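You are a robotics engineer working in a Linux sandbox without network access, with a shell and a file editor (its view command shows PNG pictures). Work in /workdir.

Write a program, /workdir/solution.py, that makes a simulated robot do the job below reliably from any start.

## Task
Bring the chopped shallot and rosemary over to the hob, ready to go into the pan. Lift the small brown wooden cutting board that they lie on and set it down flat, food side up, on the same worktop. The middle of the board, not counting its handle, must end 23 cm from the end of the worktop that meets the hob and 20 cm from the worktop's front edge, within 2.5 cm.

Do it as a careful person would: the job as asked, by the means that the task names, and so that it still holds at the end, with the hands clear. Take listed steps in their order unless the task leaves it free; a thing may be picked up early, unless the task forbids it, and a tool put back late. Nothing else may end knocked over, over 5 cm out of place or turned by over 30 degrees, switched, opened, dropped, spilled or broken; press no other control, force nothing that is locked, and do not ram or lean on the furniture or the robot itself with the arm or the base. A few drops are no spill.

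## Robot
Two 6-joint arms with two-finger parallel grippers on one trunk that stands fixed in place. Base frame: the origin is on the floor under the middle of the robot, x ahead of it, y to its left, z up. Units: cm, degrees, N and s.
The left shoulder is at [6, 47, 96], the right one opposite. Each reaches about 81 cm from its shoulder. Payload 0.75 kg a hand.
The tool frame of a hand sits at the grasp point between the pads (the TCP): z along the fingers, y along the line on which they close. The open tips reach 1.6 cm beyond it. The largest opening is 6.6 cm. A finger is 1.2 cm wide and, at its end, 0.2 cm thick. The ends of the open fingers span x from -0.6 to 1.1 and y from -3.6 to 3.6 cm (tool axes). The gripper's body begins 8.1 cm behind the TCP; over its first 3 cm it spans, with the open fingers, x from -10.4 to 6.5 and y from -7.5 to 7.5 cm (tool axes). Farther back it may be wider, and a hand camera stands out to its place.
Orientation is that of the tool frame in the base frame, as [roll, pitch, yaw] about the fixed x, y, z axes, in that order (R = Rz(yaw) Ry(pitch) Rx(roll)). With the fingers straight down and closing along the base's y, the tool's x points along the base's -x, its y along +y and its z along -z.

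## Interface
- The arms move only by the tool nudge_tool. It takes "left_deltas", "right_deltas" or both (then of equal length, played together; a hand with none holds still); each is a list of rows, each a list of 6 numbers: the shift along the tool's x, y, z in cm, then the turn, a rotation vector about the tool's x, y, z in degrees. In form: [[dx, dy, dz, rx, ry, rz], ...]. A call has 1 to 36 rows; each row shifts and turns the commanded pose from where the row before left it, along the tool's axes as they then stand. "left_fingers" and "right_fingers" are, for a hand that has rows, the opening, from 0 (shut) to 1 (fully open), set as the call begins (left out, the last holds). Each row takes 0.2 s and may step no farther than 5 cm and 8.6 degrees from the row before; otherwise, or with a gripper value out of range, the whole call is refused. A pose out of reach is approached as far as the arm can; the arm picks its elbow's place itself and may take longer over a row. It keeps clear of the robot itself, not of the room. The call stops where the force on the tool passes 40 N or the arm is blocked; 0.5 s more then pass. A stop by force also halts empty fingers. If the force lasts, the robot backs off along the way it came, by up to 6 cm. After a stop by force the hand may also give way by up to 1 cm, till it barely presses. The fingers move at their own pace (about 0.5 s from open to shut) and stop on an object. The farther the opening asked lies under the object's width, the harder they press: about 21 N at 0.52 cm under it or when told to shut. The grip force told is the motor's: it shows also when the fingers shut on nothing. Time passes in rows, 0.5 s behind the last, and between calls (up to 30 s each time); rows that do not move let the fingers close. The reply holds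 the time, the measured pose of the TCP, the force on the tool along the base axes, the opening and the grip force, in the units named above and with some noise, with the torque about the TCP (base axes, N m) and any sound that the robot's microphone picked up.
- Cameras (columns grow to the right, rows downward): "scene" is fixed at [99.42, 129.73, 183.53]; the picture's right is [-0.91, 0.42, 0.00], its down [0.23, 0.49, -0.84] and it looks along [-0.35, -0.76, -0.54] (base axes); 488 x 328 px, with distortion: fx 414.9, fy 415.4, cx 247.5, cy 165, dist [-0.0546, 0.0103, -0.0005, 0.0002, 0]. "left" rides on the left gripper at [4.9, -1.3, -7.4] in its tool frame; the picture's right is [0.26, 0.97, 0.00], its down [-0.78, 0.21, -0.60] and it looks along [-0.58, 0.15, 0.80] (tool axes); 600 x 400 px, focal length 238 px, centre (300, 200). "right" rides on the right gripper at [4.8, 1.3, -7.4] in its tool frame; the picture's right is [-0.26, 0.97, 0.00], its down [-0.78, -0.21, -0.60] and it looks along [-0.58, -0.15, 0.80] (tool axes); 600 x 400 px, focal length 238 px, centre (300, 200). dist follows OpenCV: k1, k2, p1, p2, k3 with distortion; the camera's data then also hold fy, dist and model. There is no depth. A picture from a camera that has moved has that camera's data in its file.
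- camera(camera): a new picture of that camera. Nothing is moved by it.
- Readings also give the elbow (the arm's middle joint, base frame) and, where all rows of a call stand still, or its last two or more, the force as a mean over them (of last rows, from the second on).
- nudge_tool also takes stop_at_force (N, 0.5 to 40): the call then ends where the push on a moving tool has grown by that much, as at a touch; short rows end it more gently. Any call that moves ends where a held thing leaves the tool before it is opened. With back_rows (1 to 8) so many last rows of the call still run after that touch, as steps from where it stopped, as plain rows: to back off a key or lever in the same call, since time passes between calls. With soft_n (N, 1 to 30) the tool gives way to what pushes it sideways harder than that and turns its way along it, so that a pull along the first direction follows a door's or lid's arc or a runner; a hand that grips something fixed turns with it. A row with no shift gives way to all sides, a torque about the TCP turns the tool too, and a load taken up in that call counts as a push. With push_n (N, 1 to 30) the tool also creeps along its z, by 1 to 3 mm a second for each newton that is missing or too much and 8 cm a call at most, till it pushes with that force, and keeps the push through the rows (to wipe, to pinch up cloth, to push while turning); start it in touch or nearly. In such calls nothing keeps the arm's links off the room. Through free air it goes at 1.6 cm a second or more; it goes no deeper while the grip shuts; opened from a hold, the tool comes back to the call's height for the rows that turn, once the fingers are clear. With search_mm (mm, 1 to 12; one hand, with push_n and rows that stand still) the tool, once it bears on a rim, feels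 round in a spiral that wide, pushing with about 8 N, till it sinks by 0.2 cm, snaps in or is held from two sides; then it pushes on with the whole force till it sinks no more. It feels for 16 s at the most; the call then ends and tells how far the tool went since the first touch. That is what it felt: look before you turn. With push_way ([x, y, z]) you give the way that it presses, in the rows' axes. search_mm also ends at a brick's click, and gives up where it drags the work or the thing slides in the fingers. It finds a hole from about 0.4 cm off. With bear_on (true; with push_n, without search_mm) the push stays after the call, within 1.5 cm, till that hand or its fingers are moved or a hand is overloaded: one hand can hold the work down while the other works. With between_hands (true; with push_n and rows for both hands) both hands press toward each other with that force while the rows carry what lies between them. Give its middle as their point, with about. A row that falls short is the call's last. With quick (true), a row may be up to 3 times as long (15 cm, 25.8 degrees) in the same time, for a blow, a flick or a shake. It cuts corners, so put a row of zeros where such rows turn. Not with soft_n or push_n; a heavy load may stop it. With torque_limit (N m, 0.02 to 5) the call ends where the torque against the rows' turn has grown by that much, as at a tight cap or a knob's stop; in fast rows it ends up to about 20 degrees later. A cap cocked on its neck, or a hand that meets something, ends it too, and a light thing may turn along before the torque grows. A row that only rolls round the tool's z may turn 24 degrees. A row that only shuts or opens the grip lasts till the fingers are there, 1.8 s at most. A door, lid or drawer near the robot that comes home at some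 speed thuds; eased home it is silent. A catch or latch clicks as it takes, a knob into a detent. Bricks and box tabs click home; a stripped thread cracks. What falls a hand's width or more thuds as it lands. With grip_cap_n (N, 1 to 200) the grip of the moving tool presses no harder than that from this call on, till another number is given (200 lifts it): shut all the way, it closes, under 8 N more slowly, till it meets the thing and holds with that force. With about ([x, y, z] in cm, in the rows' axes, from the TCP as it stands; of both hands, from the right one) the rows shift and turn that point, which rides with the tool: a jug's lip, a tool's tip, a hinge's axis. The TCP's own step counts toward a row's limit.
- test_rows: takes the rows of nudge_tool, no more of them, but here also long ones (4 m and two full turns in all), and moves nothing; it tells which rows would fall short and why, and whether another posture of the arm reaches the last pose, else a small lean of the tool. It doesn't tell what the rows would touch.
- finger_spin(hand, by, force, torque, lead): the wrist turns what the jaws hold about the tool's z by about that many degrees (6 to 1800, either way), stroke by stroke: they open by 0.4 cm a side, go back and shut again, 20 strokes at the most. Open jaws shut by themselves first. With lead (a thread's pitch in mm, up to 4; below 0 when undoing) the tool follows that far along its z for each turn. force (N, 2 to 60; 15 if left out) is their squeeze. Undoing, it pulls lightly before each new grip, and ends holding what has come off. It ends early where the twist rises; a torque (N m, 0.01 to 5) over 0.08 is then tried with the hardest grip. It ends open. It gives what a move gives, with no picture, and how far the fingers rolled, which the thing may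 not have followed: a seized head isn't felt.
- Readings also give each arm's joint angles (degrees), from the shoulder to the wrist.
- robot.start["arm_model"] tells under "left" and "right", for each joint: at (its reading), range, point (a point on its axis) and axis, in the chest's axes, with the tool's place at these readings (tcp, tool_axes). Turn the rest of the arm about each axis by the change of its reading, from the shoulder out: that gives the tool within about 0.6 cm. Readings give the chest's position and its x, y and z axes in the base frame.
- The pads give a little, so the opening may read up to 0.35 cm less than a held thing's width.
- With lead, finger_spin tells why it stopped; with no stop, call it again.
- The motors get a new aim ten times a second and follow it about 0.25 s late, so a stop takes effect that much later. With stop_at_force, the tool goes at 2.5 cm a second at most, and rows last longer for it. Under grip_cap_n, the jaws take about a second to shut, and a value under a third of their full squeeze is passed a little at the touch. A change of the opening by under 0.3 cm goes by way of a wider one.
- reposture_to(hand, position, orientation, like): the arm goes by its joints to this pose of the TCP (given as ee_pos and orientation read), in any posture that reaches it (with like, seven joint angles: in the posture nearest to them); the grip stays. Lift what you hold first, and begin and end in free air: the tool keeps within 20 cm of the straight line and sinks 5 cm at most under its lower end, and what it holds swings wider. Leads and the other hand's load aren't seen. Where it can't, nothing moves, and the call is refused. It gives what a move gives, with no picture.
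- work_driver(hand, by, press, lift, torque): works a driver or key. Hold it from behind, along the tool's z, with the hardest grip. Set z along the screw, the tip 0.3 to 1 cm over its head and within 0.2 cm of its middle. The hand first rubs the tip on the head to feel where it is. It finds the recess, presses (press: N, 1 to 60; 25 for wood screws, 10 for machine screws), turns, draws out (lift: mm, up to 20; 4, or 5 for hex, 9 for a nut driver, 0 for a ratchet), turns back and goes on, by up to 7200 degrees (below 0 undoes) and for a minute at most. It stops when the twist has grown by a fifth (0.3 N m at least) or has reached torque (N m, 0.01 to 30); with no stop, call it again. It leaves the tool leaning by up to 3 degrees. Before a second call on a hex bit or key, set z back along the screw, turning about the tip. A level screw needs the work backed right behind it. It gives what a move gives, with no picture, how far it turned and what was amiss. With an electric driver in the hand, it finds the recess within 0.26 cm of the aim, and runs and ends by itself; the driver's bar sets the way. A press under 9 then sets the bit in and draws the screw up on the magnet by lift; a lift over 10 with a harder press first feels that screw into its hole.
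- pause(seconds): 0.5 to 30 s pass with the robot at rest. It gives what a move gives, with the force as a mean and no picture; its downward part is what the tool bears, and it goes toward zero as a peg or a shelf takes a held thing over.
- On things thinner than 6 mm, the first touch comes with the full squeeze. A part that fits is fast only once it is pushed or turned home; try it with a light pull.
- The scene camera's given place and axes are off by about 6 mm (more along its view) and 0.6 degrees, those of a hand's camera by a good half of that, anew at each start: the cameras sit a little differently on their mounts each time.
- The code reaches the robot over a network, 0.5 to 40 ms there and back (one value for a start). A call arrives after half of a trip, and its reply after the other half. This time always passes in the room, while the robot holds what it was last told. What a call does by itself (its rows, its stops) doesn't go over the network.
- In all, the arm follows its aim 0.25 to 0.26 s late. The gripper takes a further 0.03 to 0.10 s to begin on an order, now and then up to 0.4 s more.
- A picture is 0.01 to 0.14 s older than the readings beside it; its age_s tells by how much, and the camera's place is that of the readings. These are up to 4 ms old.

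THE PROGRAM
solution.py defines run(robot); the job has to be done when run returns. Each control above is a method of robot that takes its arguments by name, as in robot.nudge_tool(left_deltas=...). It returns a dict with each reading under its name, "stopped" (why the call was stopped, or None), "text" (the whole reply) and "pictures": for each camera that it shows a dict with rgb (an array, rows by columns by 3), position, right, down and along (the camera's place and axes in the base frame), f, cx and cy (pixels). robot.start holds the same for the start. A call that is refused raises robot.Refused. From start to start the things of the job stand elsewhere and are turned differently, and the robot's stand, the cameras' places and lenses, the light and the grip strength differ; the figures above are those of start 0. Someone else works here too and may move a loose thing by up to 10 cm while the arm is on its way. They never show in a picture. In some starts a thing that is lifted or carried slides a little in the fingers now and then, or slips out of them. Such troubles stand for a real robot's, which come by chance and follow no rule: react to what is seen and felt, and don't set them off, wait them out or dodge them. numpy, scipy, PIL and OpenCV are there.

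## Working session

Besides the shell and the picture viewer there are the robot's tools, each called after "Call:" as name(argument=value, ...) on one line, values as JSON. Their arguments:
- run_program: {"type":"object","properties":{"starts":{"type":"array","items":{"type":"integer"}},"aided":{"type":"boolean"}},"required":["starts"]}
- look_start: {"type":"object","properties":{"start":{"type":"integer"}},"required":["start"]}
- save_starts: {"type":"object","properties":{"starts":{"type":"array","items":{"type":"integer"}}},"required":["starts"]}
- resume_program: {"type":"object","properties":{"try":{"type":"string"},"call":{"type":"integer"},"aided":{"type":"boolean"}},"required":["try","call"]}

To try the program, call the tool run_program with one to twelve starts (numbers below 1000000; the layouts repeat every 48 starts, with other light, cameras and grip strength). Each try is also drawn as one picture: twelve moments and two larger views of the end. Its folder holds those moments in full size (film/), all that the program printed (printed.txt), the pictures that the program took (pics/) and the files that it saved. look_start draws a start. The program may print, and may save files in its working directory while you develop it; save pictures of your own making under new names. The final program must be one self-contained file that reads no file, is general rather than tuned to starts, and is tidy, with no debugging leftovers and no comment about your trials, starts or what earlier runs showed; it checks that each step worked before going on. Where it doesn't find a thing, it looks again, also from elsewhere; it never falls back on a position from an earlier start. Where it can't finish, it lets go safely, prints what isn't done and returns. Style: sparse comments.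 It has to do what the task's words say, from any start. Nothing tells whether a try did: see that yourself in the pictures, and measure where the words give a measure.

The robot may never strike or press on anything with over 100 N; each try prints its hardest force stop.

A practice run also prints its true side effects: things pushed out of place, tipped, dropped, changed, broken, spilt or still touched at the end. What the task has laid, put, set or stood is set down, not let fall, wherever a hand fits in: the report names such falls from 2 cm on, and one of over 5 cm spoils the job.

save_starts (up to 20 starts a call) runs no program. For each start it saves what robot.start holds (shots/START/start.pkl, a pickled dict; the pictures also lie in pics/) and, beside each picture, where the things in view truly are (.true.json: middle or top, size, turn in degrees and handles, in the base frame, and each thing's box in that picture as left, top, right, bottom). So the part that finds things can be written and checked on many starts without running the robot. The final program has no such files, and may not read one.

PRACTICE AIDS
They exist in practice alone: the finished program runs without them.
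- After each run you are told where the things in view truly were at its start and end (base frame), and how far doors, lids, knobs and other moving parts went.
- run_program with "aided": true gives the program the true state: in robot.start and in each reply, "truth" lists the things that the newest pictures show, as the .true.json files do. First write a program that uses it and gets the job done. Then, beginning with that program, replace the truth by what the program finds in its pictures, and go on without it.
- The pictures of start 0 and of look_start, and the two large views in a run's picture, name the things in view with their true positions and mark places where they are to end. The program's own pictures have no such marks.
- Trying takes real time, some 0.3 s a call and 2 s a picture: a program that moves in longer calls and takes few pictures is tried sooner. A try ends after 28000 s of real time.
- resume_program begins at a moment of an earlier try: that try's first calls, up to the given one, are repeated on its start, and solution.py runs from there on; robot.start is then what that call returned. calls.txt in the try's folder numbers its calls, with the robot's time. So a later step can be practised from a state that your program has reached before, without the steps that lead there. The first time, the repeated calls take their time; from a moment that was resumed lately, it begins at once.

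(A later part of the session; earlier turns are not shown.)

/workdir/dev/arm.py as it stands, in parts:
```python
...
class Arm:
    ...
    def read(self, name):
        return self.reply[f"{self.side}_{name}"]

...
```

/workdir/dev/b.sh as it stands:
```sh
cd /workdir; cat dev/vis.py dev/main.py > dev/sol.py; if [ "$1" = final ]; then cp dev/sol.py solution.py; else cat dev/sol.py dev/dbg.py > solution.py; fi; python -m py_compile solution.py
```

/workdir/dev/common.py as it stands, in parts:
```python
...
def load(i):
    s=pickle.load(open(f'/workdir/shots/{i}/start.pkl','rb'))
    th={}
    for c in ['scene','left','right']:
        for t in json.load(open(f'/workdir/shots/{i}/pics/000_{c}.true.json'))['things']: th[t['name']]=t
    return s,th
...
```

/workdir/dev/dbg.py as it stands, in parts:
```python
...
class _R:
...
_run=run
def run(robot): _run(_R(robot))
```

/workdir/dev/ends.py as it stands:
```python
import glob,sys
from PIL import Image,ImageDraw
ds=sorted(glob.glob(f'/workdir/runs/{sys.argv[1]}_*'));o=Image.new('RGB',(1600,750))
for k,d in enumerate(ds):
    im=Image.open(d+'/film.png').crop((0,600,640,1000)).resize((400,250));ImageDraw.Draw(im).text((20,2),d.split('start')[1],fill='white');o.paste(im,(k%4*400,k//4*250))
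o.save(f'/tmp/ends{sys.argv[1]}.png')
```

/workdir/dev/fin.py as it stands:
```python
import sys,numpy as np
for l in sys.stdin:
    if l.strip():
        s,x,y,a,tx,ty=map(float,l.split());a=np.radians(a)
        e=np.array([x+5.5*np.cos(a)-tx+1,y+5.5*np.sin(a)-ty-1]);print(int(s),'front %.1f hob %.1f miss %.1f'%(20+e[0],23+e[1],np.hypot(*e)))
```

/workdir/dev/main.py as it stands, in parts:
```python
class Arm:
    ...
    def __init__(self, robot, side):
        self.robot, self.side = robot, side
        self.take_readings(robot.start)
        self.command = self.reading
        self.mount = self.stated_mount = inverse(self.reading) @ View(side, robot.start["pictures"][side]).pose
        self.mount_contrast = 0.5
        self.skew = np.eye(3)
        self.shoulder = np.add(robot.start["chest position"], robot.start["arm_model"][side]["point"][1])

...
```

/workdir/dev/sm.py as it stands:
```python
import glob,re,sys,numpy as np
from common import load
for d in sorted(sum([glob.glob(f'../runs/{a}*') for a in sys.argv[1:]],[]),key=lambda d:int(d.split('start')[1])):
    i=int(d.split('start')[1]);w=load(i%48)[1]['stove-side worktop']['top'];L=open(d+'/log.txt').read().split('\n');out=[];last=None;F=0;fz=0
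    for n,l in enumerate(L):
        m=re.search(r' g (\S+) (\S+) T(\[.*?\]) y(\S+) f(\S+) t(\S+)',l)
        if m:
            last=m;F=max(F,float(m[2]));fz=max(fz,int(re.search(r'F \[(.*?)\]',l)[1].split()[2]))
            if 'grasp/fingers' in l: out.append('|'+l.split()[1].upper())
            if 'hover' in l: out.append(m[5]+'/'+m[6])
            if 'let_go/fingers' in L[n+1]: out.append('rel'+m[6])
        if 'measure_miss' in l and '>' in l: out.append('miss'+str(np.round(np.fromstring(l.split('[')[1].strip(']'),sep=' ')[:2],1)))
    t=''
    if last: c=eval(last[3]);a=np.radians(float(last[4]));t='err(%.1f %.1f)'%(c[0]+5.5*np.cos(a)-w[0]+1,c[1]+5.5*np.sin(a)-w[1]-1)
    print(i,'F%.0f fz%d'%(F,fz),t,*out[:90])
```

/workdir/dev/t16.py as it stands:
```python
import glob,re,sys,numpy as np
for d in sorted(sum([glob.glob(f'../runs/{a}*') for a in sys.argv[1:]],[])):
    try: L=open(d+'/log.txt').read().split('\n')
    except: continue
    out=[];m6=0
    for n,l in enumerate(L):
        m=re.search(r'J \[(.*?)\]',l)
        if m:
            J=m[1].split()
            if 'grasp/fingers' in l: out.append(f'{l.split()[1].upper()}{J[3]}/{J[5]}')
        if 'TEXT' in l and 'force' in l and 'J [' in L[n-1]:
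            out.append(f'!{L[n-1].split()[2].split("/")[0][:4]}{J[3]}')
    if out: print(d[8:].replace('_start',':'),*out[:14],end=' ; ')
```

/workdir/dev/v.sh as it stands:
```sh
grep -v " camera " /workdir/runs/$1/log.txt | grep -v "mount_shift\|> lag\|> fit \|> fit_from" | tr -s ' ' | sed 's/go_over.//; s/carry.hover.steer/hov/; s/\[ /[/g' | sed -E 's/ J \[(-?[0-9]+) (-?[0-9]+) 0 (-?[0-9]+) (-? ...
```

Call:
run_program(starts=[96000,96053,96104,96155,96208,96261,96312,96363,96414,96465,96517,96575])

```text
start 96000: the program ran to its end; ended at 92 s after 67 calls; force stops 0; side effects: none; picture: runs/041_start96000/film.png
truly, at the start (base frame, cm): small cutting board middle [47.3, 19.8, 92.2], turned 0.0 degrees; stove-side worktop top [66.0, -23.0, 91.4], turned -90.0 degrees
truly, at the end (base frame, cm): small cutting board middle [60.3, -17.6, 92.2], turned -39.0 degrees; stove-side worktop top [66.0, -23.0, 91.4], turned -90.0 degrees; roast potato piece middle [50.5, -55.5, 93.4], turned -84.0 degrees; roast potato piece middle [52.2, -55.9, 93.6], turned -33.0 degrees; roast potato piece middle [54.7, -54.3, 93.6], turned -90.0 degrees; roast potato piece middle [49.4, -58.1, 93.5], turned -90.0 degrees; roast potato piece middle [51.7, -57.6, 93.4], turned -89.0 degrees; roast potato piece middle [53.6, -56.4, 93.2], turned -89.0 degrees; roast potato piece middle [56.2, -55.5, 94.2], turned -81.0 degrees; roast potato piece middle [57.4, -54.7, 93.3], turned -91.0 degrees; roast potato piece middle [55.8, -56.4, 93.2], turned -90.0 degrees; roast potato piece middle [51.0, -60.2, 93.2], turned -90.0 degrees; roast potato piece middle [53.5, -59.0, 93.6], turned -90.0 degrees; roast potato piece middle [53.1, -60.6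, 93.5], turned -64.0 degrees; roast potato piece middle [57.3, -57.8, 93.4], turned -90.0 degrees; roast potato piece middle [56.4, -60.0, 95.2], turned -87.0 degrees
truly, parts that move: baking top drawer slides from 0 (shut) to 420 (open) mm: 0 at the start, 0 to 0 on the way, 0 at the end; cutlery drawer slides from 0 (shut) to 420 (open) mm: 0 at the start, 0 to 0 on the way, 0 at the end
The board lies by the hob, 1.0 cm from the asked place.

start 96053: the program ran to its end; ended at 65 s after 48 calls; force stops 0; side effects: none; picture: runs/041_start96053/film.png
truly, at the start (base frame, cm): small cutting board middle [43.2, 17.9, 92.2], turned 0.0 degrees; stove-side worktop top [66.0, -18.0, 91.4], turned -90.0 degrees
truly, at the end (base frame, cm): small cutting board middle [61.3, -13.1, 92.2], turned -32.0 degrees; stove-side worktop top [66.0, -18.0, 91.4], turned -90.0 degrees; roast potato piece middle [50.5, -50.5, 93.4], turned -84.0 degrees; roast potato piece middle [52.2, -50.9, 93.6], turned -33.0 degrees; roast potato piece middle [49.4, -53.1, 93.5], turned -90.0 degrees; roast potato piece middle [54.7, -49.3, 93.6], turned -90.0 degrees; roast potato piece middle [51.7, -52.6, 93.4], turned -89.0 degrees; roast potato piece middle [53.6, -51.4, 93.2], turned -89.0 degrees; roast potato piece middle [56.2, -50.5, 94.2], turned -81.0 degrees; roast potato piece middle [57.4, -49.7, 93.3], turned -91.0 degrees; roast potato piece middle [51.0, -55.2, 93.2], turned -90.0 degrees; roast potato piece middle [55.8, -51.4, 93.2], turned -90.0 degrees; roast potato piece middle [53.5, -54.0, 93.6], turned -90.0 degrees; roast potato piece middle [53.1, -55.6, 93.5], turned -64.0 degrees; roast potato piece middle [57.3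, -52.8, 93.4], turned -90.0 degrees; roast potato piece middle [56.4, -55.0, 95.2], turned -87.0 degrees
truly, parts that move: cutlery drawer slides from 0 (shut) to 420 (open) mm: 0 at the start, 0 to 0 on the way, 0 at the end
The board lies by the hob, 1.6 cm from the asked place.

start 96104: the program ran to its end; ended at 64 s after 49 calls; force stops 0; side effects: none; picture: runs/041_start96104/film.png
truly, at the start (base frame, cm): small cutting board middle [38.8, 17.9, 92.2], turned 0.0 degrees; stove-side worktop top [61.0, -18.0, 91.4], turned -90.0 degrees
truly, at the end (base frame, cm): small cutting board middle [53.7, -15.2, 92.2], turned -29.0 degrees; stove-side worktop top [61.0, -18.0, 91.4], turned -90.0 degrees; roast potato piece middle [45.5, -50.5, 93.4], turned -84.0 degrees; roast potato piece middle [47.2, -50.9, 93.6], turned -33.0 degrees; roast potato piece middle [49.7, -49.3, 93.6], turned -90.0 degrees; roast potato piece middle [44.4, -53.1, 93.5], turned -90.0 degrees; roast potato piece middle [46.7, -52.6, 93.4], turned -89.0 degrees; roast potato piece middle [51.2, -50.5, 94.2], turned -81.0 degrees; roast potato piece middle [48.6, -51.4, 93.2], turned -89.0 degrees; roast potato piece middle [52.4, -49.7, 93.3], turned -91.0 degrees; roast potato piece middle [50.8, -51.4, 93.2], turned -90.0 degrees; roast potato piece middle [48.5, -54.0, 93.6], turned -90.0 degrees; roast potato piece middle [46.0, -55.2, 93.2], turned -90.0 degrees; roast potato piece middle [48.1, -55.6, 93.5], turned -64.0 degrees; roast potato piece middle [52.3, -52.8, 93.4], turned -90.0 degrees; roast potato piece middle [51.4, -55.0, 95.2], turned -87.0 degrees
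truly, parts that move: cutlery drawer slides from 0 (shut) to 420 (open) mm: 0 at the start, 0 to 0 on the way, 0 at the end
The board lies by the hob, 1.5 cm from the asked place.

start 96155: the program ran to its end; ended at 66 s after 48 calls; force stops 0; side effects: none; picture: runs/041_start96155/film.png
truly, at the start (base frame, cm): small cutting board middle [55.2, 17.3, 92.2], turned 0.0 degrees; stove-side worktop top [61.0, -23.0, 91.4], turned -90.0 degrees
truly, at the end (base frame, cm): small cutting board middle [55.6, -19.1, 92.2], turned -35.0 degrees; stove-side worktop top [61.0, -23.0, 91.4], turned -90.0 degrees; roast potato piece middle [45.5, -55.5, 93.4], turned -84.0 degrees; roast potato piece middle [47.2, -55.9, 93.6], turned -33.0 degrees; roast potato piece middle [49.7, -54.3, 93.6], turned -90.0 degrees; roast potato piece middle [44.4, -58.1, 93.5], turned -90.0 degrees; roast potato piece middle [51.2, -55.5, 94.2], turned -81.0 degrees; roast potato piece middle [48.6, -56.4, 93.2], turned -89.0 degrees; roast potato piece middle [46.7, -57.6, 93.4], turned -89.0 degrees; roast potato piece middle [52.4, -54.7, 93.3], turned -91.0 degrees; roast potato piece middle [50.8, -56.4, 93.2], turned -90.0 degrees; roast potato piece middle [48.5, -59.0, 93.6], turned -90.0 degrees; roast potato piece middle [46.0, -60.2, 93.2], turned -90.0 degrees; roast potato piece middle [52.3, -57.8, 93.4], turned -90.0 degrees; roast potato piece middle [48.1, -60.6, 93.5], turned -64.0 degrees; roast potato piece middle [55.3, -56.0, 93.5], turned -89.0 degrees
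truly, parts that move: cutlery drawer slides from 0 (shut) to 420 (open) mm: 0 at the start, 0 to 0 on the way, 0 at the end; baking top drawer slides from 0 (shut) to 420 (open) mm: 0 at the start, 0 to 0 on the way, 0 at the end
The board lies by the hob, 0.6 cm from the asked place.

start 96208: the program ran to its end; ended at 421 s after 285 calls; force stops 6, the hardest at 40 N; side effects: none; picture: runs/041_start96208/film.png
truly, at the start (base frame, cm): small cutting board middle [57.6, 15.5, 92.2], turned 0.0 degrees; stove-side worktop top [66.0, -18.0, 91.4], turned -90.0 degrees
truly, at the end (base frame, cm): small cutting board middle [59.4, -14.5, 92.2], turned -25.0 degrees; stove-side worktop top [66.0, -18.0, 91.4], turned -90.0 degrees; roast potato piece middle [50.5, -50.5, 93.4], turned -84.0 degrees; roast potato piece middle [52.2, -50.9, 93.6], turned -33.0 degrees; roast potato piece middle [49.4, -53.1, 93.5], turned -90.0 degrees; roast potato piece middle [54.7, -49.3, 93.6], turned -90.0 degrees; roast potato piece middle [51.7, -52.6, 93.4], turned -89.0 degrees; roast potato piece middle [53.6, -51.4, 93.2], turned -89.0 degrees; roast potato piece middle [56.2, -50.5, 94.2], turned -81.0 degrees; roast potato piece middle [57.4, -49.7, 93.3], turned -91.0 degrees; roast potato piece middle [55.8, -51.4, 93.2], turned -90.0 degrees; roast potato piece middle [51.0, -55.2, 93.2], turned -90.0 degrees; roast potato piece middle [53.5, -54.0, 93.6], turned -90.0 degrees; roast potato piece middle [53.1, -55.6, 93.5], turned -64.0 degrees; roast potato piece middle [57.3, -52.8, 93.4], turned -90.0 degrees; roast potato piece middle [56.4, -55.0, 95.2], turned -87.0 degrees
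truly, parts that move: baking top drawer slides from 0 (shut) to 420 (open) mm: 0 at the start, 0 to 0 on the way, 0 at the end; cutlery drawer slides from 0 (shut) to 420 (open) mm: 0 at the start, 0 to 0 on the way, 0 at the end
Looking again: the right arm was stopped (stopped in row 6 (right hand): the force on the tool passed its limit at 40 N (the readings are from after the stop); the commanded pose is now the measured one).
Looking again: the board sags in the fingers.
Looking again: the right arm was stopped (stopped in row 3 (right hand): the force on the tool passed its limit at 40 N (the readings are from after the stop); the commanded pose is now the measured one).
Looking again: the right arm was stopped (stopped in row 8 (right hand): the force on the tool passed its limit at 40 N (the readings are from after the stop); the commanded pose is now the measured one).
The board lies by the hob, 0.5 cm from the asked place.

start 96261: the program ran to its end; ended at 96 s after 67 calls; force stops 0; side effects: none; picture: runs/041_start96261/film.png
truly, at the start (base frame, cm): small cutting board middle [52.0, -4.1, 92.2], turned 0.0 degrees; stove-side worktop top [61.0, -23.0, 91.4], turned -90.0 degrees; roast potato piece middle [47.2, -55.9, 93.6], turned -33.0 degrees
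truly, at the end (base frame, cm): small cutting board middle [54.7, -18.8, 92.2], turned -27.0 degrees; stove-side worktop top [61.0, -23.0, 91.4], turned -90.0 degrees; roast potato piece middle [45.5, -55.5, 93.4], turned -84.0 degrees; roast potato piece middle [47.2, -55.9, 93.6], turned -33.0 degrees; roast potato piece middle [49.7, -54.3, 93.6], turned -90.0 degrees; roast potato piece middle [44.4, -58.1, 93.5], turned -90.0 degrees; roast potato piece middle [51.2, -55.4, 94.2], turned -81.0 degrees; roast potato piece middle [48.6, -56.4, 93.2], turned -89.0 degrees; roast potato piece middle [46.7, -57.6, 93.4], turned -89.0 degrees; roast potato piece middle [52.4, -54.7, 93.3], turned -91.0 degrees; roast potato piece middle [50.8, -56.4, 93.2], turned -90.0 degrees; roast potato piece middle [48.5, -59.0, 93.6], turned -90.0 degrees; roast potato piece middle [46.0, -60.2, 93.2], turned -90.0 degrees; roast potato piece middle [52.4, -57.8, 93.4], turned -90.0 degrees; roast potato piece middle [48.1, -60.6, 93.5], turned -64.0 degrees; roast potato piece middle [55.3, -56.0, 93.5], turned -89.0 degrees
truly, parts that move: cutlery drawer slides from 0 (shut) to 420 (open) mm: 0 at the start, 0 to 0 on the way, 0 at the end
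The board lies by the hob, 0.7 cm from the asked place.

start 96312: the program ran to its end; ended at 63 s after 48 calls; force stops 0; side effects: none; picture: runs/041_start96312/film.png
truly, at the start (base frame, cm): small cutting board middle [37.4, -0.4, 92.2], turned 0.0 degrees; stove-side worktop top [46.0, -38.0, 91.4], turned -90.0 degrees; baking top drawer middle [47.1, 24.0, 77.4], slid to 0.0 (shut 0.0, open 42.0); cutlery drawer middle [47.3, -34.2, 77.5], slid to 0.0 (shut 0.0, open 42.0)
truly, at the end (base frame, cm): small cutting board middle [40.6, -33.7, 92.2], turned -23.0 degrees; stove-side worktop top [46.0, -38.0, 91.4], turned -90.0 degrees; nylon spatula middle [59.2, 33.2, 91.9], turned -76.0 degrees; roast potato piece middle [34.7, -69.3, 93.6], turned -90.0 degrees; roast potato piece middle [30.5, -70.5, 93.4], turned -84.0 degrees; roast potato piece middle [32.2, -70.9, 93.6], turned -33.0 degrees; roast potato piece middle [36.2, -70.4, 94.2], turned -81.0 degrees; roast potato piece middle [37.4, -69.7, 93.3], turned -91.0 degrees; roast potato piece middle [33.6, -71.4, 93.2], turned -89.0 degrees; trivet middle [61.0, 67.0, 92.3], turned -90.0 degrees; roast potato piece middle [29.4, -73.1, 93.5], turned -90.0 degrees; roast potato piece middle [31.7, -72.6, 93.4], turned -89.0 degrees; roast potato piece middle [35.8, -71.4, 93.2], turned -90.0 degrees; roast potato piece middle [42.8, -69.6, 93.2], turned -90.0 degrees; roast potato piece middle [40.3, -71.0, 93.5], turned -89.0 degrees; roast potato piece middle [42.2, -70.9, 93.9], turned -140.0 degrees
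truly, parts that move: baking top drawer slides from 0 (shut) to 420 (open) mm: 0 at the start, 0 to 0 on the way, 0 at the end; cutlery drawer slides from 0 (shut) to 420 (open) mm: 0 at the start, 0 to 0 on the way, 0 at the end
The board lies by the hob, 1.0 cm from the asked place.

start 96363: the program ran to its end; ended at 240 s after 160 calls; force stops 0; side effects: none; picture: runs/041_start96363/film.png
truly, at the start (base frame, cm): small cutting board middle [60.8, 6.7, 92.2], turned 0.0 degrees; stove-side worktop top [61.0, -23.0, 91.4], turned -90.0 degrees
truly, at the end (base frame, cm): small cutting board middle [54.7, -18.9, 92.2], turned -26.0 degrees; stove-side worktop top [61.0, -23.0, 91.4], turned -90.0 degrees; roast potato piece middle [45.5, -55.5, 93.4], turned -84.0 degrees; roast potato piece middle [47.2, -55.9, 93.6], turned -33.0 degrees; roast potato piece middle [49.7, -54.3, 93.6], turned -90.0 degrees; roast potato piece middle [44.4, -58.1, 93.5], turned -90.0 degrees; roast potato piece middle [51.2, -55.5, 94.2], turned -81.0 degrees; roast potato piece middle [48.6, -56.4, 93.2], turned -89.0 degrees; roast potato piece middle [46.7, -57.6, 93.4], turned -89.0 degrees; roast potato piece middle [52.4, -54.7, 93.3], turned -91.0 degrees; roast potato piece middle [50.8, -56.4, 93.2], turned -90.0 degrees; roast potato piece middle [48.5, -59.0, 93.6], turned -90.0 degrees; roast potato piece middle [46.0, -60.2, 93.2], turned -90.0 degrees; roast potato piece middle [52.3, -57.8, 93.4], turned -90.0 degrees; roast potato piece middle [48.1, -60.6, 93.5], turned -64.0 degrees; roast potato piece middle [55.3, -56.0, 93.5], turned -89.0 degrees
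truly, parts that move: cutlery drawer slides from 0 (shut) to 420 (open) mm: 0 at the start, 0 to 0 on the way, 0 at the end
Looking again: the board sags in the fingers.
The board lies by the hob, 0.3 cm from the asked place.

start 96414: the program ran to its end; ended at 124 s after 88 calls; force stops 0; side effects: none; picture: runs/041_start96414/film.png
truly, at the start (base frame, cm): small cutting board middle [56.3, 15.4, 92.2], turned 0.0 degrees; stove-side worktop top [56.0, -18.0, 91.4], turned -90.0 degrees; cutlery drawer middle [57.3, -14.1, 77.5], slid to 0.0 (shut 0.0, open 42.0); roast potato piece middle [40.5, -50.5, 93.4], turned -84.0 degrees; roast potato piece middle [44.7, -49.3, 93.6], turned -90.0 degrees; roast potato piece middle [42.2, -50.9, 93.6], turned -33.0 degrees
truly, at the end (base frame, cm): small cutting board middle [49.8, -14.5, 92.2], turned -25.0 degrees; stove-side worktop top [56.0, -18.0, 91.4], turned -90.0 degrees; roast potato piece middle [40.5, -50.5, 93.4], turned -84.0 degrees; roast potato piece middle [44.7, -49.3, 93.6], turned -90.0 degrees; roast potato piece middle [42.2, -50.9, 93.6], turned -33.0 degrees; roast potato piece middle [39.4, -53.1, 93.5], turned -90.0 degrees; roast potato piece middle [46.2, -50.4, 94.2], turned -81.0 degrees; roast potato piece middle [43.6, -51.4, 93.2], turned -89.0 degrees; roast potato piece middle [41.7, -52.6, 93.4], turned -89.0 degrees; roast potato piece middle [47.4, -49.7, 93.3], turned -91.0 degrees; roast potato piece middle [45.8, -51.4, 93.2], turned -90.0 degrees; roast potato piece middle [43.5, -54.0, 93.6], turned -90.0 degrees; roast potato piece middle [41.0, -55.2, 93.2], turned -90.0 degrees; roast potato piece middle [47.4, -52.8, 93.4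], turned -90.0 degrees; roast potato piece middle [50.3, -51.0, 93.5], turned -89.0 degrees; roast potato piece middle [43.1, -55.6, 93.5], turned -64.0 degrees
truly, parts that move: cutlery drawer slides from 0 (shut) to 420 (open) mm: 0 at the start, 0 to 0 on the way, 0 at the end
The board lies by the hob, 0.3 cm from the asked place.

start 96465: the program ran to its end; ended at 104 s after 73 calls; force stops 0; side effects: none; picture: runs/041_start96465/film.png
truly, at the start (base frame, cm): small cutting board middle [64.4, 19.1, 92.2], turned 0.0 degrees; stove-side worktop top [61.0, -23.0, 91.4], turned -90.0 degrees
truly, at the end (base frame, cm): small cutting board middle [55.7, -18.0, 92.2], turned -34.0 degrees; stove-side worktop top [61.0, -23.0, 91.4], turned -90.0 degrees; roast potato piece middle [45.5, -55.5, 93.4], turned -84.0 degrees; roast potato piece middle [47.2, -55.9, 93.6], turned -33.0 degrees; roast potato piece middle [49.7, -54.3, 93.6], turned -90.0 degrees; roast potato piece middle [44.4, -58.1, 93.5], turned -90.0 degrees; roast potato piece middle [51.2, -55.5, 94.2], turned -81.0 degrees; roast potato piece middle [48.6, -56.4, 93.2], turned -89.0 degrees; roast potato piece middle [46.7, -57.6, 93.4], turned -89.0 degrees; roast potato piece middle [52.4, -54.7, 93.3], turned -91.0 degrees; roast potato piece middle [50.8, -56.4, 93.2], turned -90.0 degrees; roast potato piece middle [48.5, -59.0, 93.6], turned -90.0 degrees; roast potato piece middle [46.0, -60.2, 93.2], turned -90.0 degrees; roast potato piece middle [52.3, -57.8, 93.4], turned -90.0 degrees; roast potato piece middle [48.1, -60.6, 93.5], turned -64.0 degrees; roast potato piece middle [55.3, -56.0, 93.5], turned -89.0 degrees
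truly, parts that move: cutlery drawer slides from 0 (shut) to 420 (open) mm: 0 at the start, 0 to 0 on the way, 0 at the end; baking top drawer slides from 0 (shut) to 420 (open) mm: 0 at the start, 0 to 0 on the way, 0 at the end
Looking again: the board slipped out of the fingers.
The board lies by the hob, 0.8 cm from the asked place.

start 96517: the program ran to its end; ended at 71 s after 49 calls; force stops 0; side effects: none; picture: runs/041_start96517/film.png
truly, at the start (base frame, cm): small cutting board middle [58.3, 15.8, 92.2], turned 0.0 degrees; stove-side worktop top [56.0, -18.0, 91.4], turned -90.0 degrees; nylon spatula middle [69.2, 53.2, 91.9], turned -76.0 degrees; trivet middle [71.0, 87.0, 92.3], turned -90.0 degrees
truly, at the end (base frame, cm): small cutting board middle [48.7, -15.2, 92.2], turned -26.0 degrees; stove-side worktop top [56.0, -18.0, 91.4], turned -90.0 degrees; roast potato piece middle [40.5, -50.5, 93.4], turned -84.0 degrees; roast potato piece middle [42.2, -50.9, 93.6], turned -33.0 degrees; roast potato piece middle [44.7, -49.3, 93.6], turned -90.0 degrees; roast potato piece middle [39.4, -53.1, 93.5], turned -90.0 degrees; roast potato piece middle [46.2, -50.4, 94.2], turned -81.0 degrees; roast potato piece middle [43.6, -51.4, 93.2], turned -89.0 degrees; roast potato piece middle [41.7, -52.6, 93.4], turned -89.0 degrees; roast potato piece middle [47.4, -49.7, 93.3], turned -91.0 degrees; roast potato piece middle [45.8, -51.4, 93.2], turned -90.0 degrees; roast potato piece middle [43.5, -54.0, 93.6], turned -90.0 degrees; roast potato piece middle [41.0, -55.2, 93.2], turned -90.0 degrees; roast potato piece middle [47.4, -52.8, 93.4], turned -90.0 degrees; roast potato piece middle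 [43.1, -55.6, 93.5], turned -64.0 degrees; roast potato piece middle [50.3, -51.0, 93.5], turned -89.0 degrees
truly, parts that move: baking top drawer slides from 0 (shut) to 420 (open) mm: 0 at the start, 0 to 0 on the way, 0 at the end; cutlery drawer slides from 0 (shut) to 420 (open) mm: 0 at the start, 0 to 0 on the way, 0 at the end
The board lies by the hob, 1.6 cm from the asked place.

start 96575: the program ran to its end; ended at 160 s after 111 calls; force stops 0; side effects: none; picture: runs/041_start96575/film.png
truly, at the start (base frame, cm): small cutting board middle [64.2, 17.1, 92.2], turned 0.0 degrees; stove-side worktop top [66.0, -18.0, 91.4], turned -90.0 degrees
truly, at the end (base frame, cm): small cutting board middle [59.9, -14.7, 92.2], turned -31.0 degrees; stove-side worktop top [66.0, -18.0, 91.4], turned -90.0 degrees; roast potato piece middle [50.5, -50.5, 93.4], turned -84.0 degrees; roast potato piece middle [52.2, -50.9, 93.6], turned -33.0 degrees; roast potato piece middle [49.4, -53.1, 93.5], turned -90.0 degrees; roast potato piece middle [54.7, -49.3, 93.6], turned -90.0 degrees; roast potato piece middle [51.7, -52.6, 93.4], turned -89.0 degrees; roast potato piece middle [53.6, -51.4, 93.2], turned -89.0 degrees; roast potato piece middle [56.2, -50.5, 94.2], turned -81.0 degrees; roast potato piece middle [57.4, -49.7, 93.3], turned -91.0 degrees; roast potato piece middle [51.0, -55.2, 93.2], turned -90.0 degrees; roast potato piece middle [55.8, -51.4, 93.2], turned -90.0 degrees; roast potato piece middle [53.5, -54.0, 93.6], turned -90.0 degrees; roast potato piece middle [53.1, -55.6, 93.5], turned -64.0 degrees; roast potato piece middle [57.3, -52.8, 93.4], turned -90.0 degrees; roast potato piece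 middle [56.4, -55.0, 95.2], turned -87.0 degrees
truly, parts that move: baking top drawer slides from 0 (shut) to 420 (open) mm: 0 at the start, 0 to 0 on the way, 0 at the end; cutlery drawer slides from 0 (shut) to 420 (open) mm: 0 at the start, 0 to 0 on the way, 0 at the end
Looking again: the board sags in the fingers.
The board lies by the hob, 0.2 cm from the asked place.
```

```bash
cd /workdir; cp solution.py dev/final_v2.py; python dev/fin.py <<'E'
96000 60.3 -17.6 -39 66 -23
96053 61.3 -13.1 -32 66 -18
96104 53.7 -15.2 -29 61 -18
96155 55.6 -19.1 -35 61 -23
96208 59.4 -14.5 -25 66 -18
96261 54.7 -18.8 -27 61 -23
96312 40.6 -33.7 -23 46 -38
96363 54.7 -18.9 -26 61 -23
96414 49.8 -14.5 -25 56 -18
96465 55.7 -18.0 -34 61 -23
96517 48.7 -15.2 -26 56 -18
96575 59.9 -14.7 -31 66 -18
E
python dev/ends.py 041; head -3 runs/041_start96208/calls.txt | cut -c1-200; grep -n -i "stop" runs/041_start96208/calls.txt | cut -c1-160; sh dev/b.sh
```

```text
96000 front 19.6 hob 23.9 miss 1.0
96053 front 21.0 hob 24.0 miss 1.4
96104 front 18.5 hob 22.1 miss 1.7
96155 front 20.1 hob 22.7 miss 0.3
96208 front 19.4 hob 23.2 miss 0.6
96261 front 19.6 hob 23.7 miss 0.8
96312 front 20.7 hob 24.2 miss 1.3
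96363 front 19.6 hob 23.7 miss 0.8
96414 front 19.8 hob 23.2 miss 0.3
96465 front 20.3 hob 23.9 miss 1.0
96517 front 18.6 hob 22.4 miss 1.5
96575 front 19.6 hob 22.5 miss 0.7
1 0.1 s camera
2 1.2 s camera
3 3.3 s nudge_tool
```

Call:
run_program(starts=[96208], aided=true)

```text
start 96208: the program ran to its end; ended at 114 s after 81 calls; force stops 0; side effects: none; picture: runs/042_start96208/film.png
truly, at the start (base frame, cm): small cutting board middle [57.6, 15.5, 92.2], turned 0.0 degrees; stove-side worktop top [66.0, -18.0, 91.4], turned -90.0 degrees
truly, at the end (base frame, cm): small cutting board middle [60.4, -14.1, 92.2], turned -34.0 degrees; stove-side worktop top [66.0, -18.0, 91.4], turned -90.0 degrees; roast potato piece middle [50.5, -50.5, 93.4], turned -84.0 degrees; roast potato piece middle [52.2, -50.9, 93.6], turned -33.0 degrees; roast potato piece middle [49.4, -53.1, 93.5], turned -90.0 degrees; roast potato piece middle [54.7, -49.3, 93.6], turned -90.0 degrees; roast potato piece middle [51.7, -52.6, 93.4], turned -89.0 degrees; roast potato piece middle [53.6, -51.4, 93.2], turned -89.0 degrees; roast potato piece middle [56.2, -50.5, 94.2], turned -81.0 degrees; roast potato piece middle [57.4, -49.7, 93.3], turned -91.0 degrees; roast potato piece middle [55.8, -51.4, 93.2], turned -90.0 degrees; roast potato piece middle [51.0, -55.2, 93.2], turned -90.0 degrees; roast potato piece middle [53.5, -54.0, 93.6], turned -90.0 degrees; roast potato piece middle [53.1, -55.6, 93.5], turned -64.0 degrees; roast potato piece middle [57.3, -52.8, 93.4], turned -90.0 degrees; roast potato piece middle [56.4, -55.0, 95.2], turned -87.0 degrees
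truly, parts that move: baking top drawer slides from 0 (shut) to 420 (open) mm: 0 at the start, 0 to 0 on the way, 0 at the end; cutlery drawer slides from 0 (shut) to 420 (open) mm: 0 at the start, 0 to 0 on the way, 0 at the end
The board lies by the hob, 0.1 cm from the asked place.
```

```bash
cd /workdir/dev; sh b.sh final; python sm.py 042; python t16.py 042
```

```text
96208 F28 fz14 err(-0.0 -0.2) |L 1.6/2.2 2.3/2.9 1.9/2.3 1.9/2.6 1.8/2.6 rel0.0 miss[ 1.8 -0.4] |R 3.0/3.8 4.0/4.3 rel0.0 miss[-0.1  0. ]
042:96208 L104/44 R57/81 ; 
```

View /workdir/runs/041_start96208/film.png

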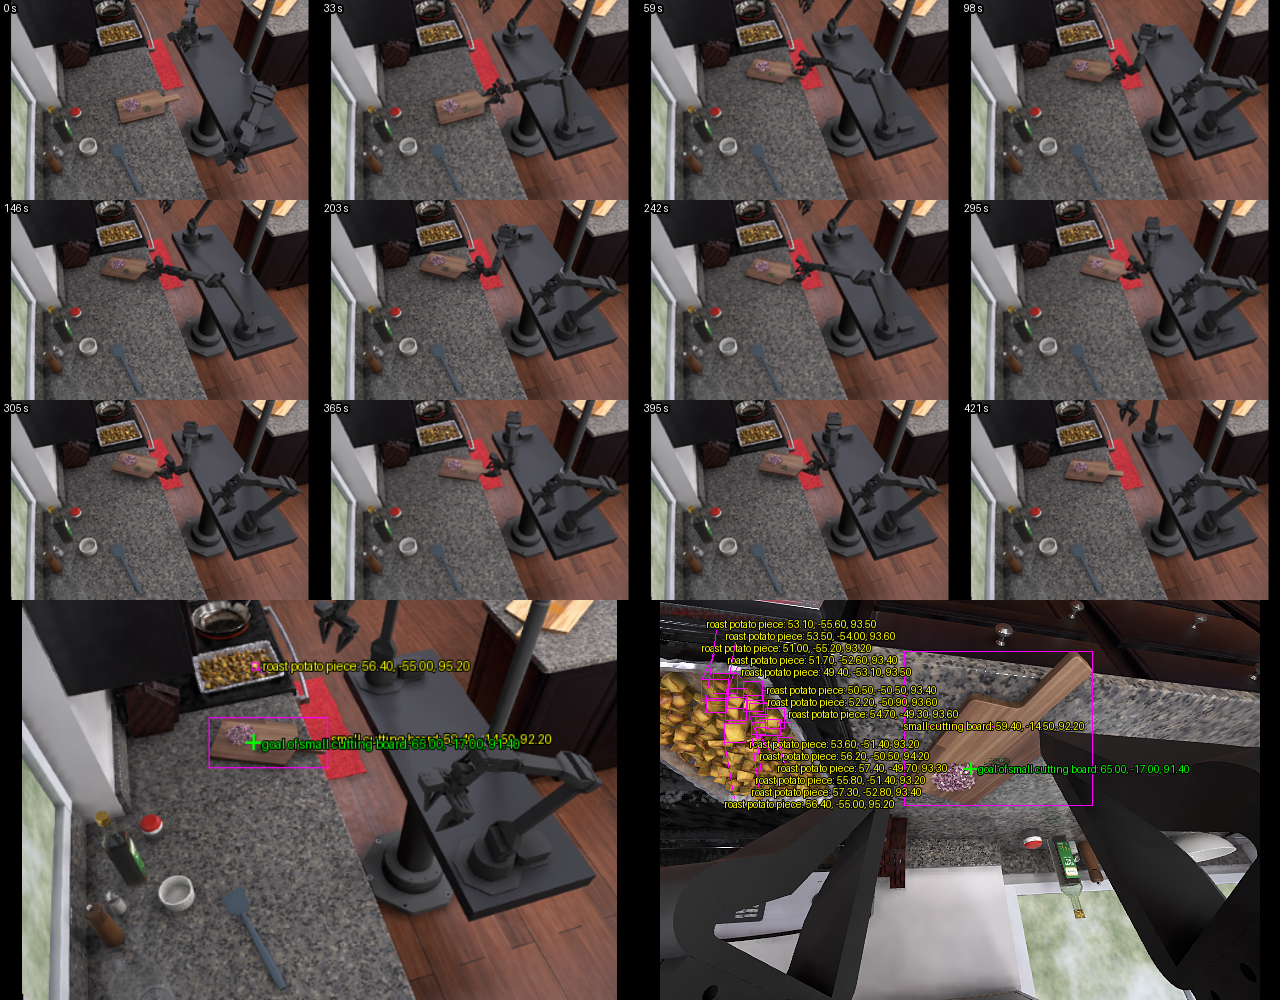

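View /tmp/ends041.png

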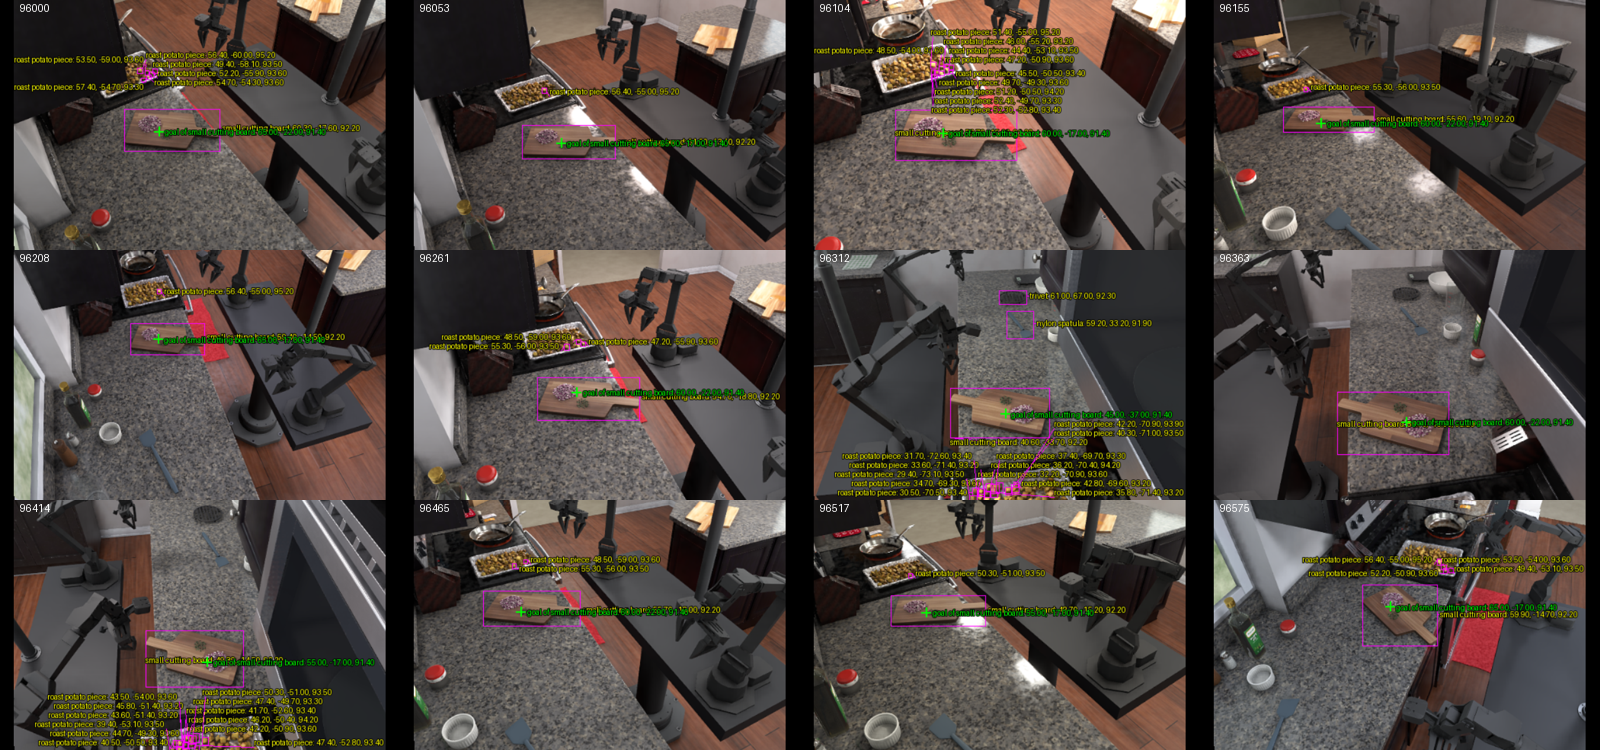

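```bash
cd /workdir; sed -n '44,80p' runs/041_start96208/calls.txt | awk '{printf "%s:%s:%s ",$1,$2,substr($4,1,1)}'; sh dev/b.sh
```

```text
44:58.8:n 45:59.7:n 46:64.3:n 47:64.3:c 48:67.4:n 49:67.4:c 50:70.6:n 51:70.6:c 52:72.1:n 53:72.1:c 54:73.5:n 55:73.5:c 56:76.6:n 57:79.5:n 58:80.8:n 59:82.3:n 60:83.2:n 61:84.9:n 62:84.9:c 63:88.3:n 64:90.7:n 65:90.7:c 66:92.1:n 67:92.1:c 68:93.6:n 69:95.3:n 70:98.2:n 71:100.3:n 72:102.0:n 73:102.9:n 74:103.8:n 75:105.5:n 76:108.0:n 77:109.8:n 78:110.7:n 79:114.2:n 80:114.2:c 
```

Call:
resume_program(try="041_start96208", call=47, aided=true)

```text
start 96208: the program crashed; ended at 64 s after 0 calls; force stops 0; side effects: none; picture: runs/043_start96208/film.png
truly, at the start (base frame, cm): small cutting board middle [57.6, 15.5, 92.2], turned 0.0 degrees; stove-side worktop top [66.0, -18.0, 91.4], turned -90.0 degrees
truly, at the end (base frame, cm): small cutting board middle [58.4, -13.9, 92.2], turned -31.0 degrees; stove-side worktop top [66.0, -18.0, 91.4], turned -90.0 degrees; roast potato piece middle [49.4, -53.1, 93.5], turned -90.0 degrees; roast potato piece middle [50.5, -50.5, 93.4], turned -84.0 degrees; roast potato piece middle [52.2, -50.9, 93.6], turned -33.0 degrees; roast potato piece middle [51.7, -52.6, 93.4], turned -89.0 degrees; roast potato piece middle [51.0, -55.2, 93.2], turned -90.0 degrees; roast potato piece middle [50.0, -58.8, 93.5], turned -90.0 degrees; roast potato piece middle [53.1, -55.6, 93.5], turned -64.0 degrees; roast potato piece middle [53.6, -51.4, 93.2], turned -89.0 degrees; roast potato piece middle [53.5, -54.0, 93.6], turned -90.0 degrees; roast potato piece middle [54.7, -49.3, 93.6], turned -90.0 degrees; roast potato piece middle [50.6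, -60.9, 93.2], turned -90.0 degrees; roast potato piece middle [52.8, -57.3, 93.1], turned -90.0 degrees; roast potato piece middle [52.4, -59.5, 93.5], turned -90.0 degrees; roast potato piece middle [52.2, -61.2, 94.0], turned -48.0 degrees
truly, parts that move: baking top drawer slides from 0 (shut) to 420 (open) mm: 0 at the start, 0 to 0 on the way, 0 at the end; cutlery drawer slides from 0 (shut) to 420 (open) mm: 0 at the start, 0 to 0 on the way, 0 at the end
Traceback (most recent call last):
  File "solution.py", line 871, in run
    def run(robot): _run(_R(robot))
                    ~~~~^^^^^^^^^^^
  File "solution.py", line 828, in run
    miss = Job(robot).do()
           ~~~^^^^^^^
  File "solution.py", line 542, in __init__
    self.left, self.right = self.arms = Arm(robot, "left"), Arm(robot, "right")
                                        ~~~^^^^^^^^^^^^^^^
  File "solution.py", line 396, in __init__
    self.mount = self.stated_mount = inverse(self.reading) @ View(side, robot.start["pictures"][side]).pose
                                                                        ~~~~~~~~~~~~~~~~~~~~~~~^^^^^^
KeyError: 'left'
```

```bash
cd /workdir/dev; python - <<'E'
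import pickle,glob
s=pickle.load(open(sorted(glob.glob('../shots/*/start.pkl'))[0],'rb'))
m={k:{'point':[list(map(float,p)) for p in s['arm_model'][k]['point']]} for k in('left','right')}
d=open('dbg.py').read()
d=d.replace("def run(robot): _run(_R(robot))",f'''def run(robot):
    r=_R(robot)
    if 'left' not in robot.start.get('pictures',{{}}) or 'arm_model' not in robot.start:
        st=dict(robot.pause(seconds=0.5));st['pictures']={{c:robot.camera(camera=c)['pictures'][c] for c in('left','right')}}
        st['arm_model']={m!r};st.setdefault('chest position',[0,0,96]);r.start=st
    _run(r)''')
open('dbg.py','w').write(d)
E
sh b.sh
```

```text
(no output)
```

Call:
resume_program(try="041_start96208", call=47, aided=true)

```text
start 96208: the program ran to its end; ended at 455 s after 263 calls; force stops 8, the hardest at 40 N; side effects: none; picture: runs/044_start96208/film.png
truly, at the start (base frame, cm): small cutting board middle [57.6, 15.5, 92.2], turned 0.0 degrees; stove-side worktop top [66.0, -18.0, 91.4], turned -90.0 degrees
truly, at the end (base frame, cm): small cutting board middle [59.6, -14.4, 92.2], turned -26.0 degrees; stove-side worktop top [66.0, -18.0, 91.4], turned -90.0 degrees; roast potato piece middle [50.5, -50.5, 93.4], turned -84.0 degrees; roast potato piece middle [52.2, -50.9, 93.6], turned -33.0 degrees; roast potato piece middle [49.4, -53.1, 93.5], turned -90.0 degrees; roast potato piece middle [54.7, -49.3, 93.6], turned -90.0 degrees; roast potato piece middle [51.7, -52.6, 93.4], turned -89.0 degrees; roast potato piece middle [53.6, -51.4, 93.2], turned -89.0 degrees; roast potato piece middle [56.2, -50.5, 94.2], turned -81.0 degrees; roast potato piece middle [57.4, -49.7, 93.3], turned -91.0 degrees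; roast potato piece middle [51.0, -55.2, 93.2], turned -90.0 degrees; roast potato piece middle [55.8, -51.4, 93.2], turned -90.0 degrees; roast potato piece middle [53.5, -54.0, 93.6], turned -90.0 degrees; roast potato piece middle [53.1, -55.6, 93.5], turned -64.0 degrees; roast potato piece middle [56.4, -55.0, 95.2], turned -87.0 degrees; roast potato piece middle [57.3, -52.8, 93.4], turned -90.0 degrees
truly, parts that move: cutlery drawer slides from 0 (shut) to 420 (open) mm: 0 at the start, 0 to 0 on the way, 0 at the end
Looking again: the right arm was stopped (stopped in row 6 (right hand): the force on the tool passed its limit at 40 N (the readings are from after the stop); the commanded pose is now the measured one).
Looking again: the board sags in the fingers.
Looking again: the board is not where it was seen before.
Looking again: the right arm was stopped (stopped in row 7 (right hand): the force on the tool passed its limit at 40 N (the readings are from after the stop); the commanded pose is now the measured one).
Looking again: the right arm was stopped (stopped in row 8 (right hand): the force on the tool passed its limit at 40 N (the readings are from after the stop); the commanded pose is now the measured one).
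Looking again: the board is not where it was seen before.
The board lies by the hob, 0.6 cm from the asked place.
```

```bash
cd /workdir/dev; sh b.sh final; python sm.py 044; python t16.py 044; sh v.sh 044_start96208 | grep -B4 TEXT | cut -c1-135 | head -20
```

```text
96208 F28 fz15 err(-0.5 0.2) miss[ 1.9 -0.2] |R 3.2/3.6 4.0/4.6 3.8/4.1 rel0.0 miss[-0.1  0.2] |L 0.0/3.6 rel0.0 miss[-1.7  3.1] miss[-1.6  2.9] |R 3.0/3.6 4.2/4.5 3.9/4.1 miss[ 0.9 -1.2] |L rel0.2 |R 1.5/4.3 2.9/3.8 3.5/3.9 3.5/4.0 rel1.6 miss[-0.8 -1. ] miss[-0.8 -1.1] |R rel0.0 |R 3.8/4.8 4.5/4.7 3.5/4.4 rel2.4 miss[ 0.4 -0.5]
044:96208 R58/80 !put_40 !put_41 !put_42 L45/35 R50/82 !put_29 !put_26 !put_26 !put_27 L56/29 R65/89 !put_52 R50/81 ; 38 r hov [51.7 -9.2 94.7][3.8 18.3 -37.9] F [-18 -31 -6] g 4.41 27.4 T[59.6, -13.8, 96.2] y-35.0 f3.8 t4.1 J60,58,40,-71,94,104
 > error [0.03 0.37 -0.52]
40 r put_down/steer [51.9 -8.6 94.4][4.7 22.7 -36.7] F [-20 -30 -6] g 4.41 27.1 T[60.0, -13.2, 95.0] y-34.0 f1.0 t4.6 J59,58,38,-67,93,
41 r put_down/steer [51.8 -8.8 93.4][3.7 23.1 -36.8] F [-16 -30 -4] g 4.41 27.3 T[59.9, -13.3, 94.0] y-34.0 f0.0 t3.6 J59,58,40,-66,92,
 TEXT stopped in row 6 (right hand): the force on the tool passed its limit at 40 N (the readings are from after the stop); the command
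42 r put_down_here/put_down/steer [51.6 -8.9 93.5][3.6 24.5 -36.9] F [-14 -24 -3] g 4.41 26.9 T[59.8, -13.4, 94.1] y-34.0 f0.0 t3.6 J59
 TEXT stopped in row 8 (right hand): the force on the tool passed its limit at 40 N (the readings are from after the stop); the command
43 r put_down_here/put_down/steer [51.4 -8.9 93.3][4. 27.8 -36.5] F [-12 -23 -4] g 4.41 26.9 T[59.6, -13.5, 93.9] y-34.0 f0.0 t3.3 J58,
 TEXT stopped in row 10 (right hand): the force on the tool passed its limit at 40 N (the readings are from after the stop); the comman
--
 > error [3.97 4.58 -0.45]
75 l put_down_here/put_down/steer [55.3 -11. 94.2][7.1 18.2 -33.1] F [-12 20 3] g 4.39 27.1 T[62.0, -16.4, 93.4] y-36.0 f0.0 t2.3 J56,5
76 l put_down_here/put_down/steer [55.2 -11.2 94.1][7.5 26.5 -32. ] F [-15 27 -1] g 4.4 26.7 T[62.1, -16.8, 93.6] y-35.0 f0.0 t2.8 J56,
77 l put_down_here/put_down/steer [55.4 -11. 91.2][7.6 34.6 -31.3] F [4 -6 -7] g 4.4 27.1 T[62.6, -17.4, 93.5] y-35.0 f0.0 t2.5 J55,70,
 TEXT None joint angles: [-0.7, -33.9, 0.0, 103.7, 0.8, 89.1, -0.2] | right_elbow: [-5.79, -46.81, 124.08] | left joints allow a turn a
--
 > measure_miss [-1.68 3.06 -0. ]
 > plan right[65.8 -17. 93.1][0. 0. -30.5]
87 r close_in/travel [43.7 -15.9 107.1][1.1 54.4 -34.5] F [-12 -19 -10] g 6.59 0.1 T[62.0, -16.9, 92.2] y-36.0 f0.0 t0.0 J54,23,60,-36,
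89 r close_in/travel [50. -9.3 100.4][2.9 48.3 -37.3] F [-10 -14 -3] g 6.59 0.0 T[62.0, -16.9, 92.2] y-36.0 f0.0 t0.0 J54,56,17,-43,104
```

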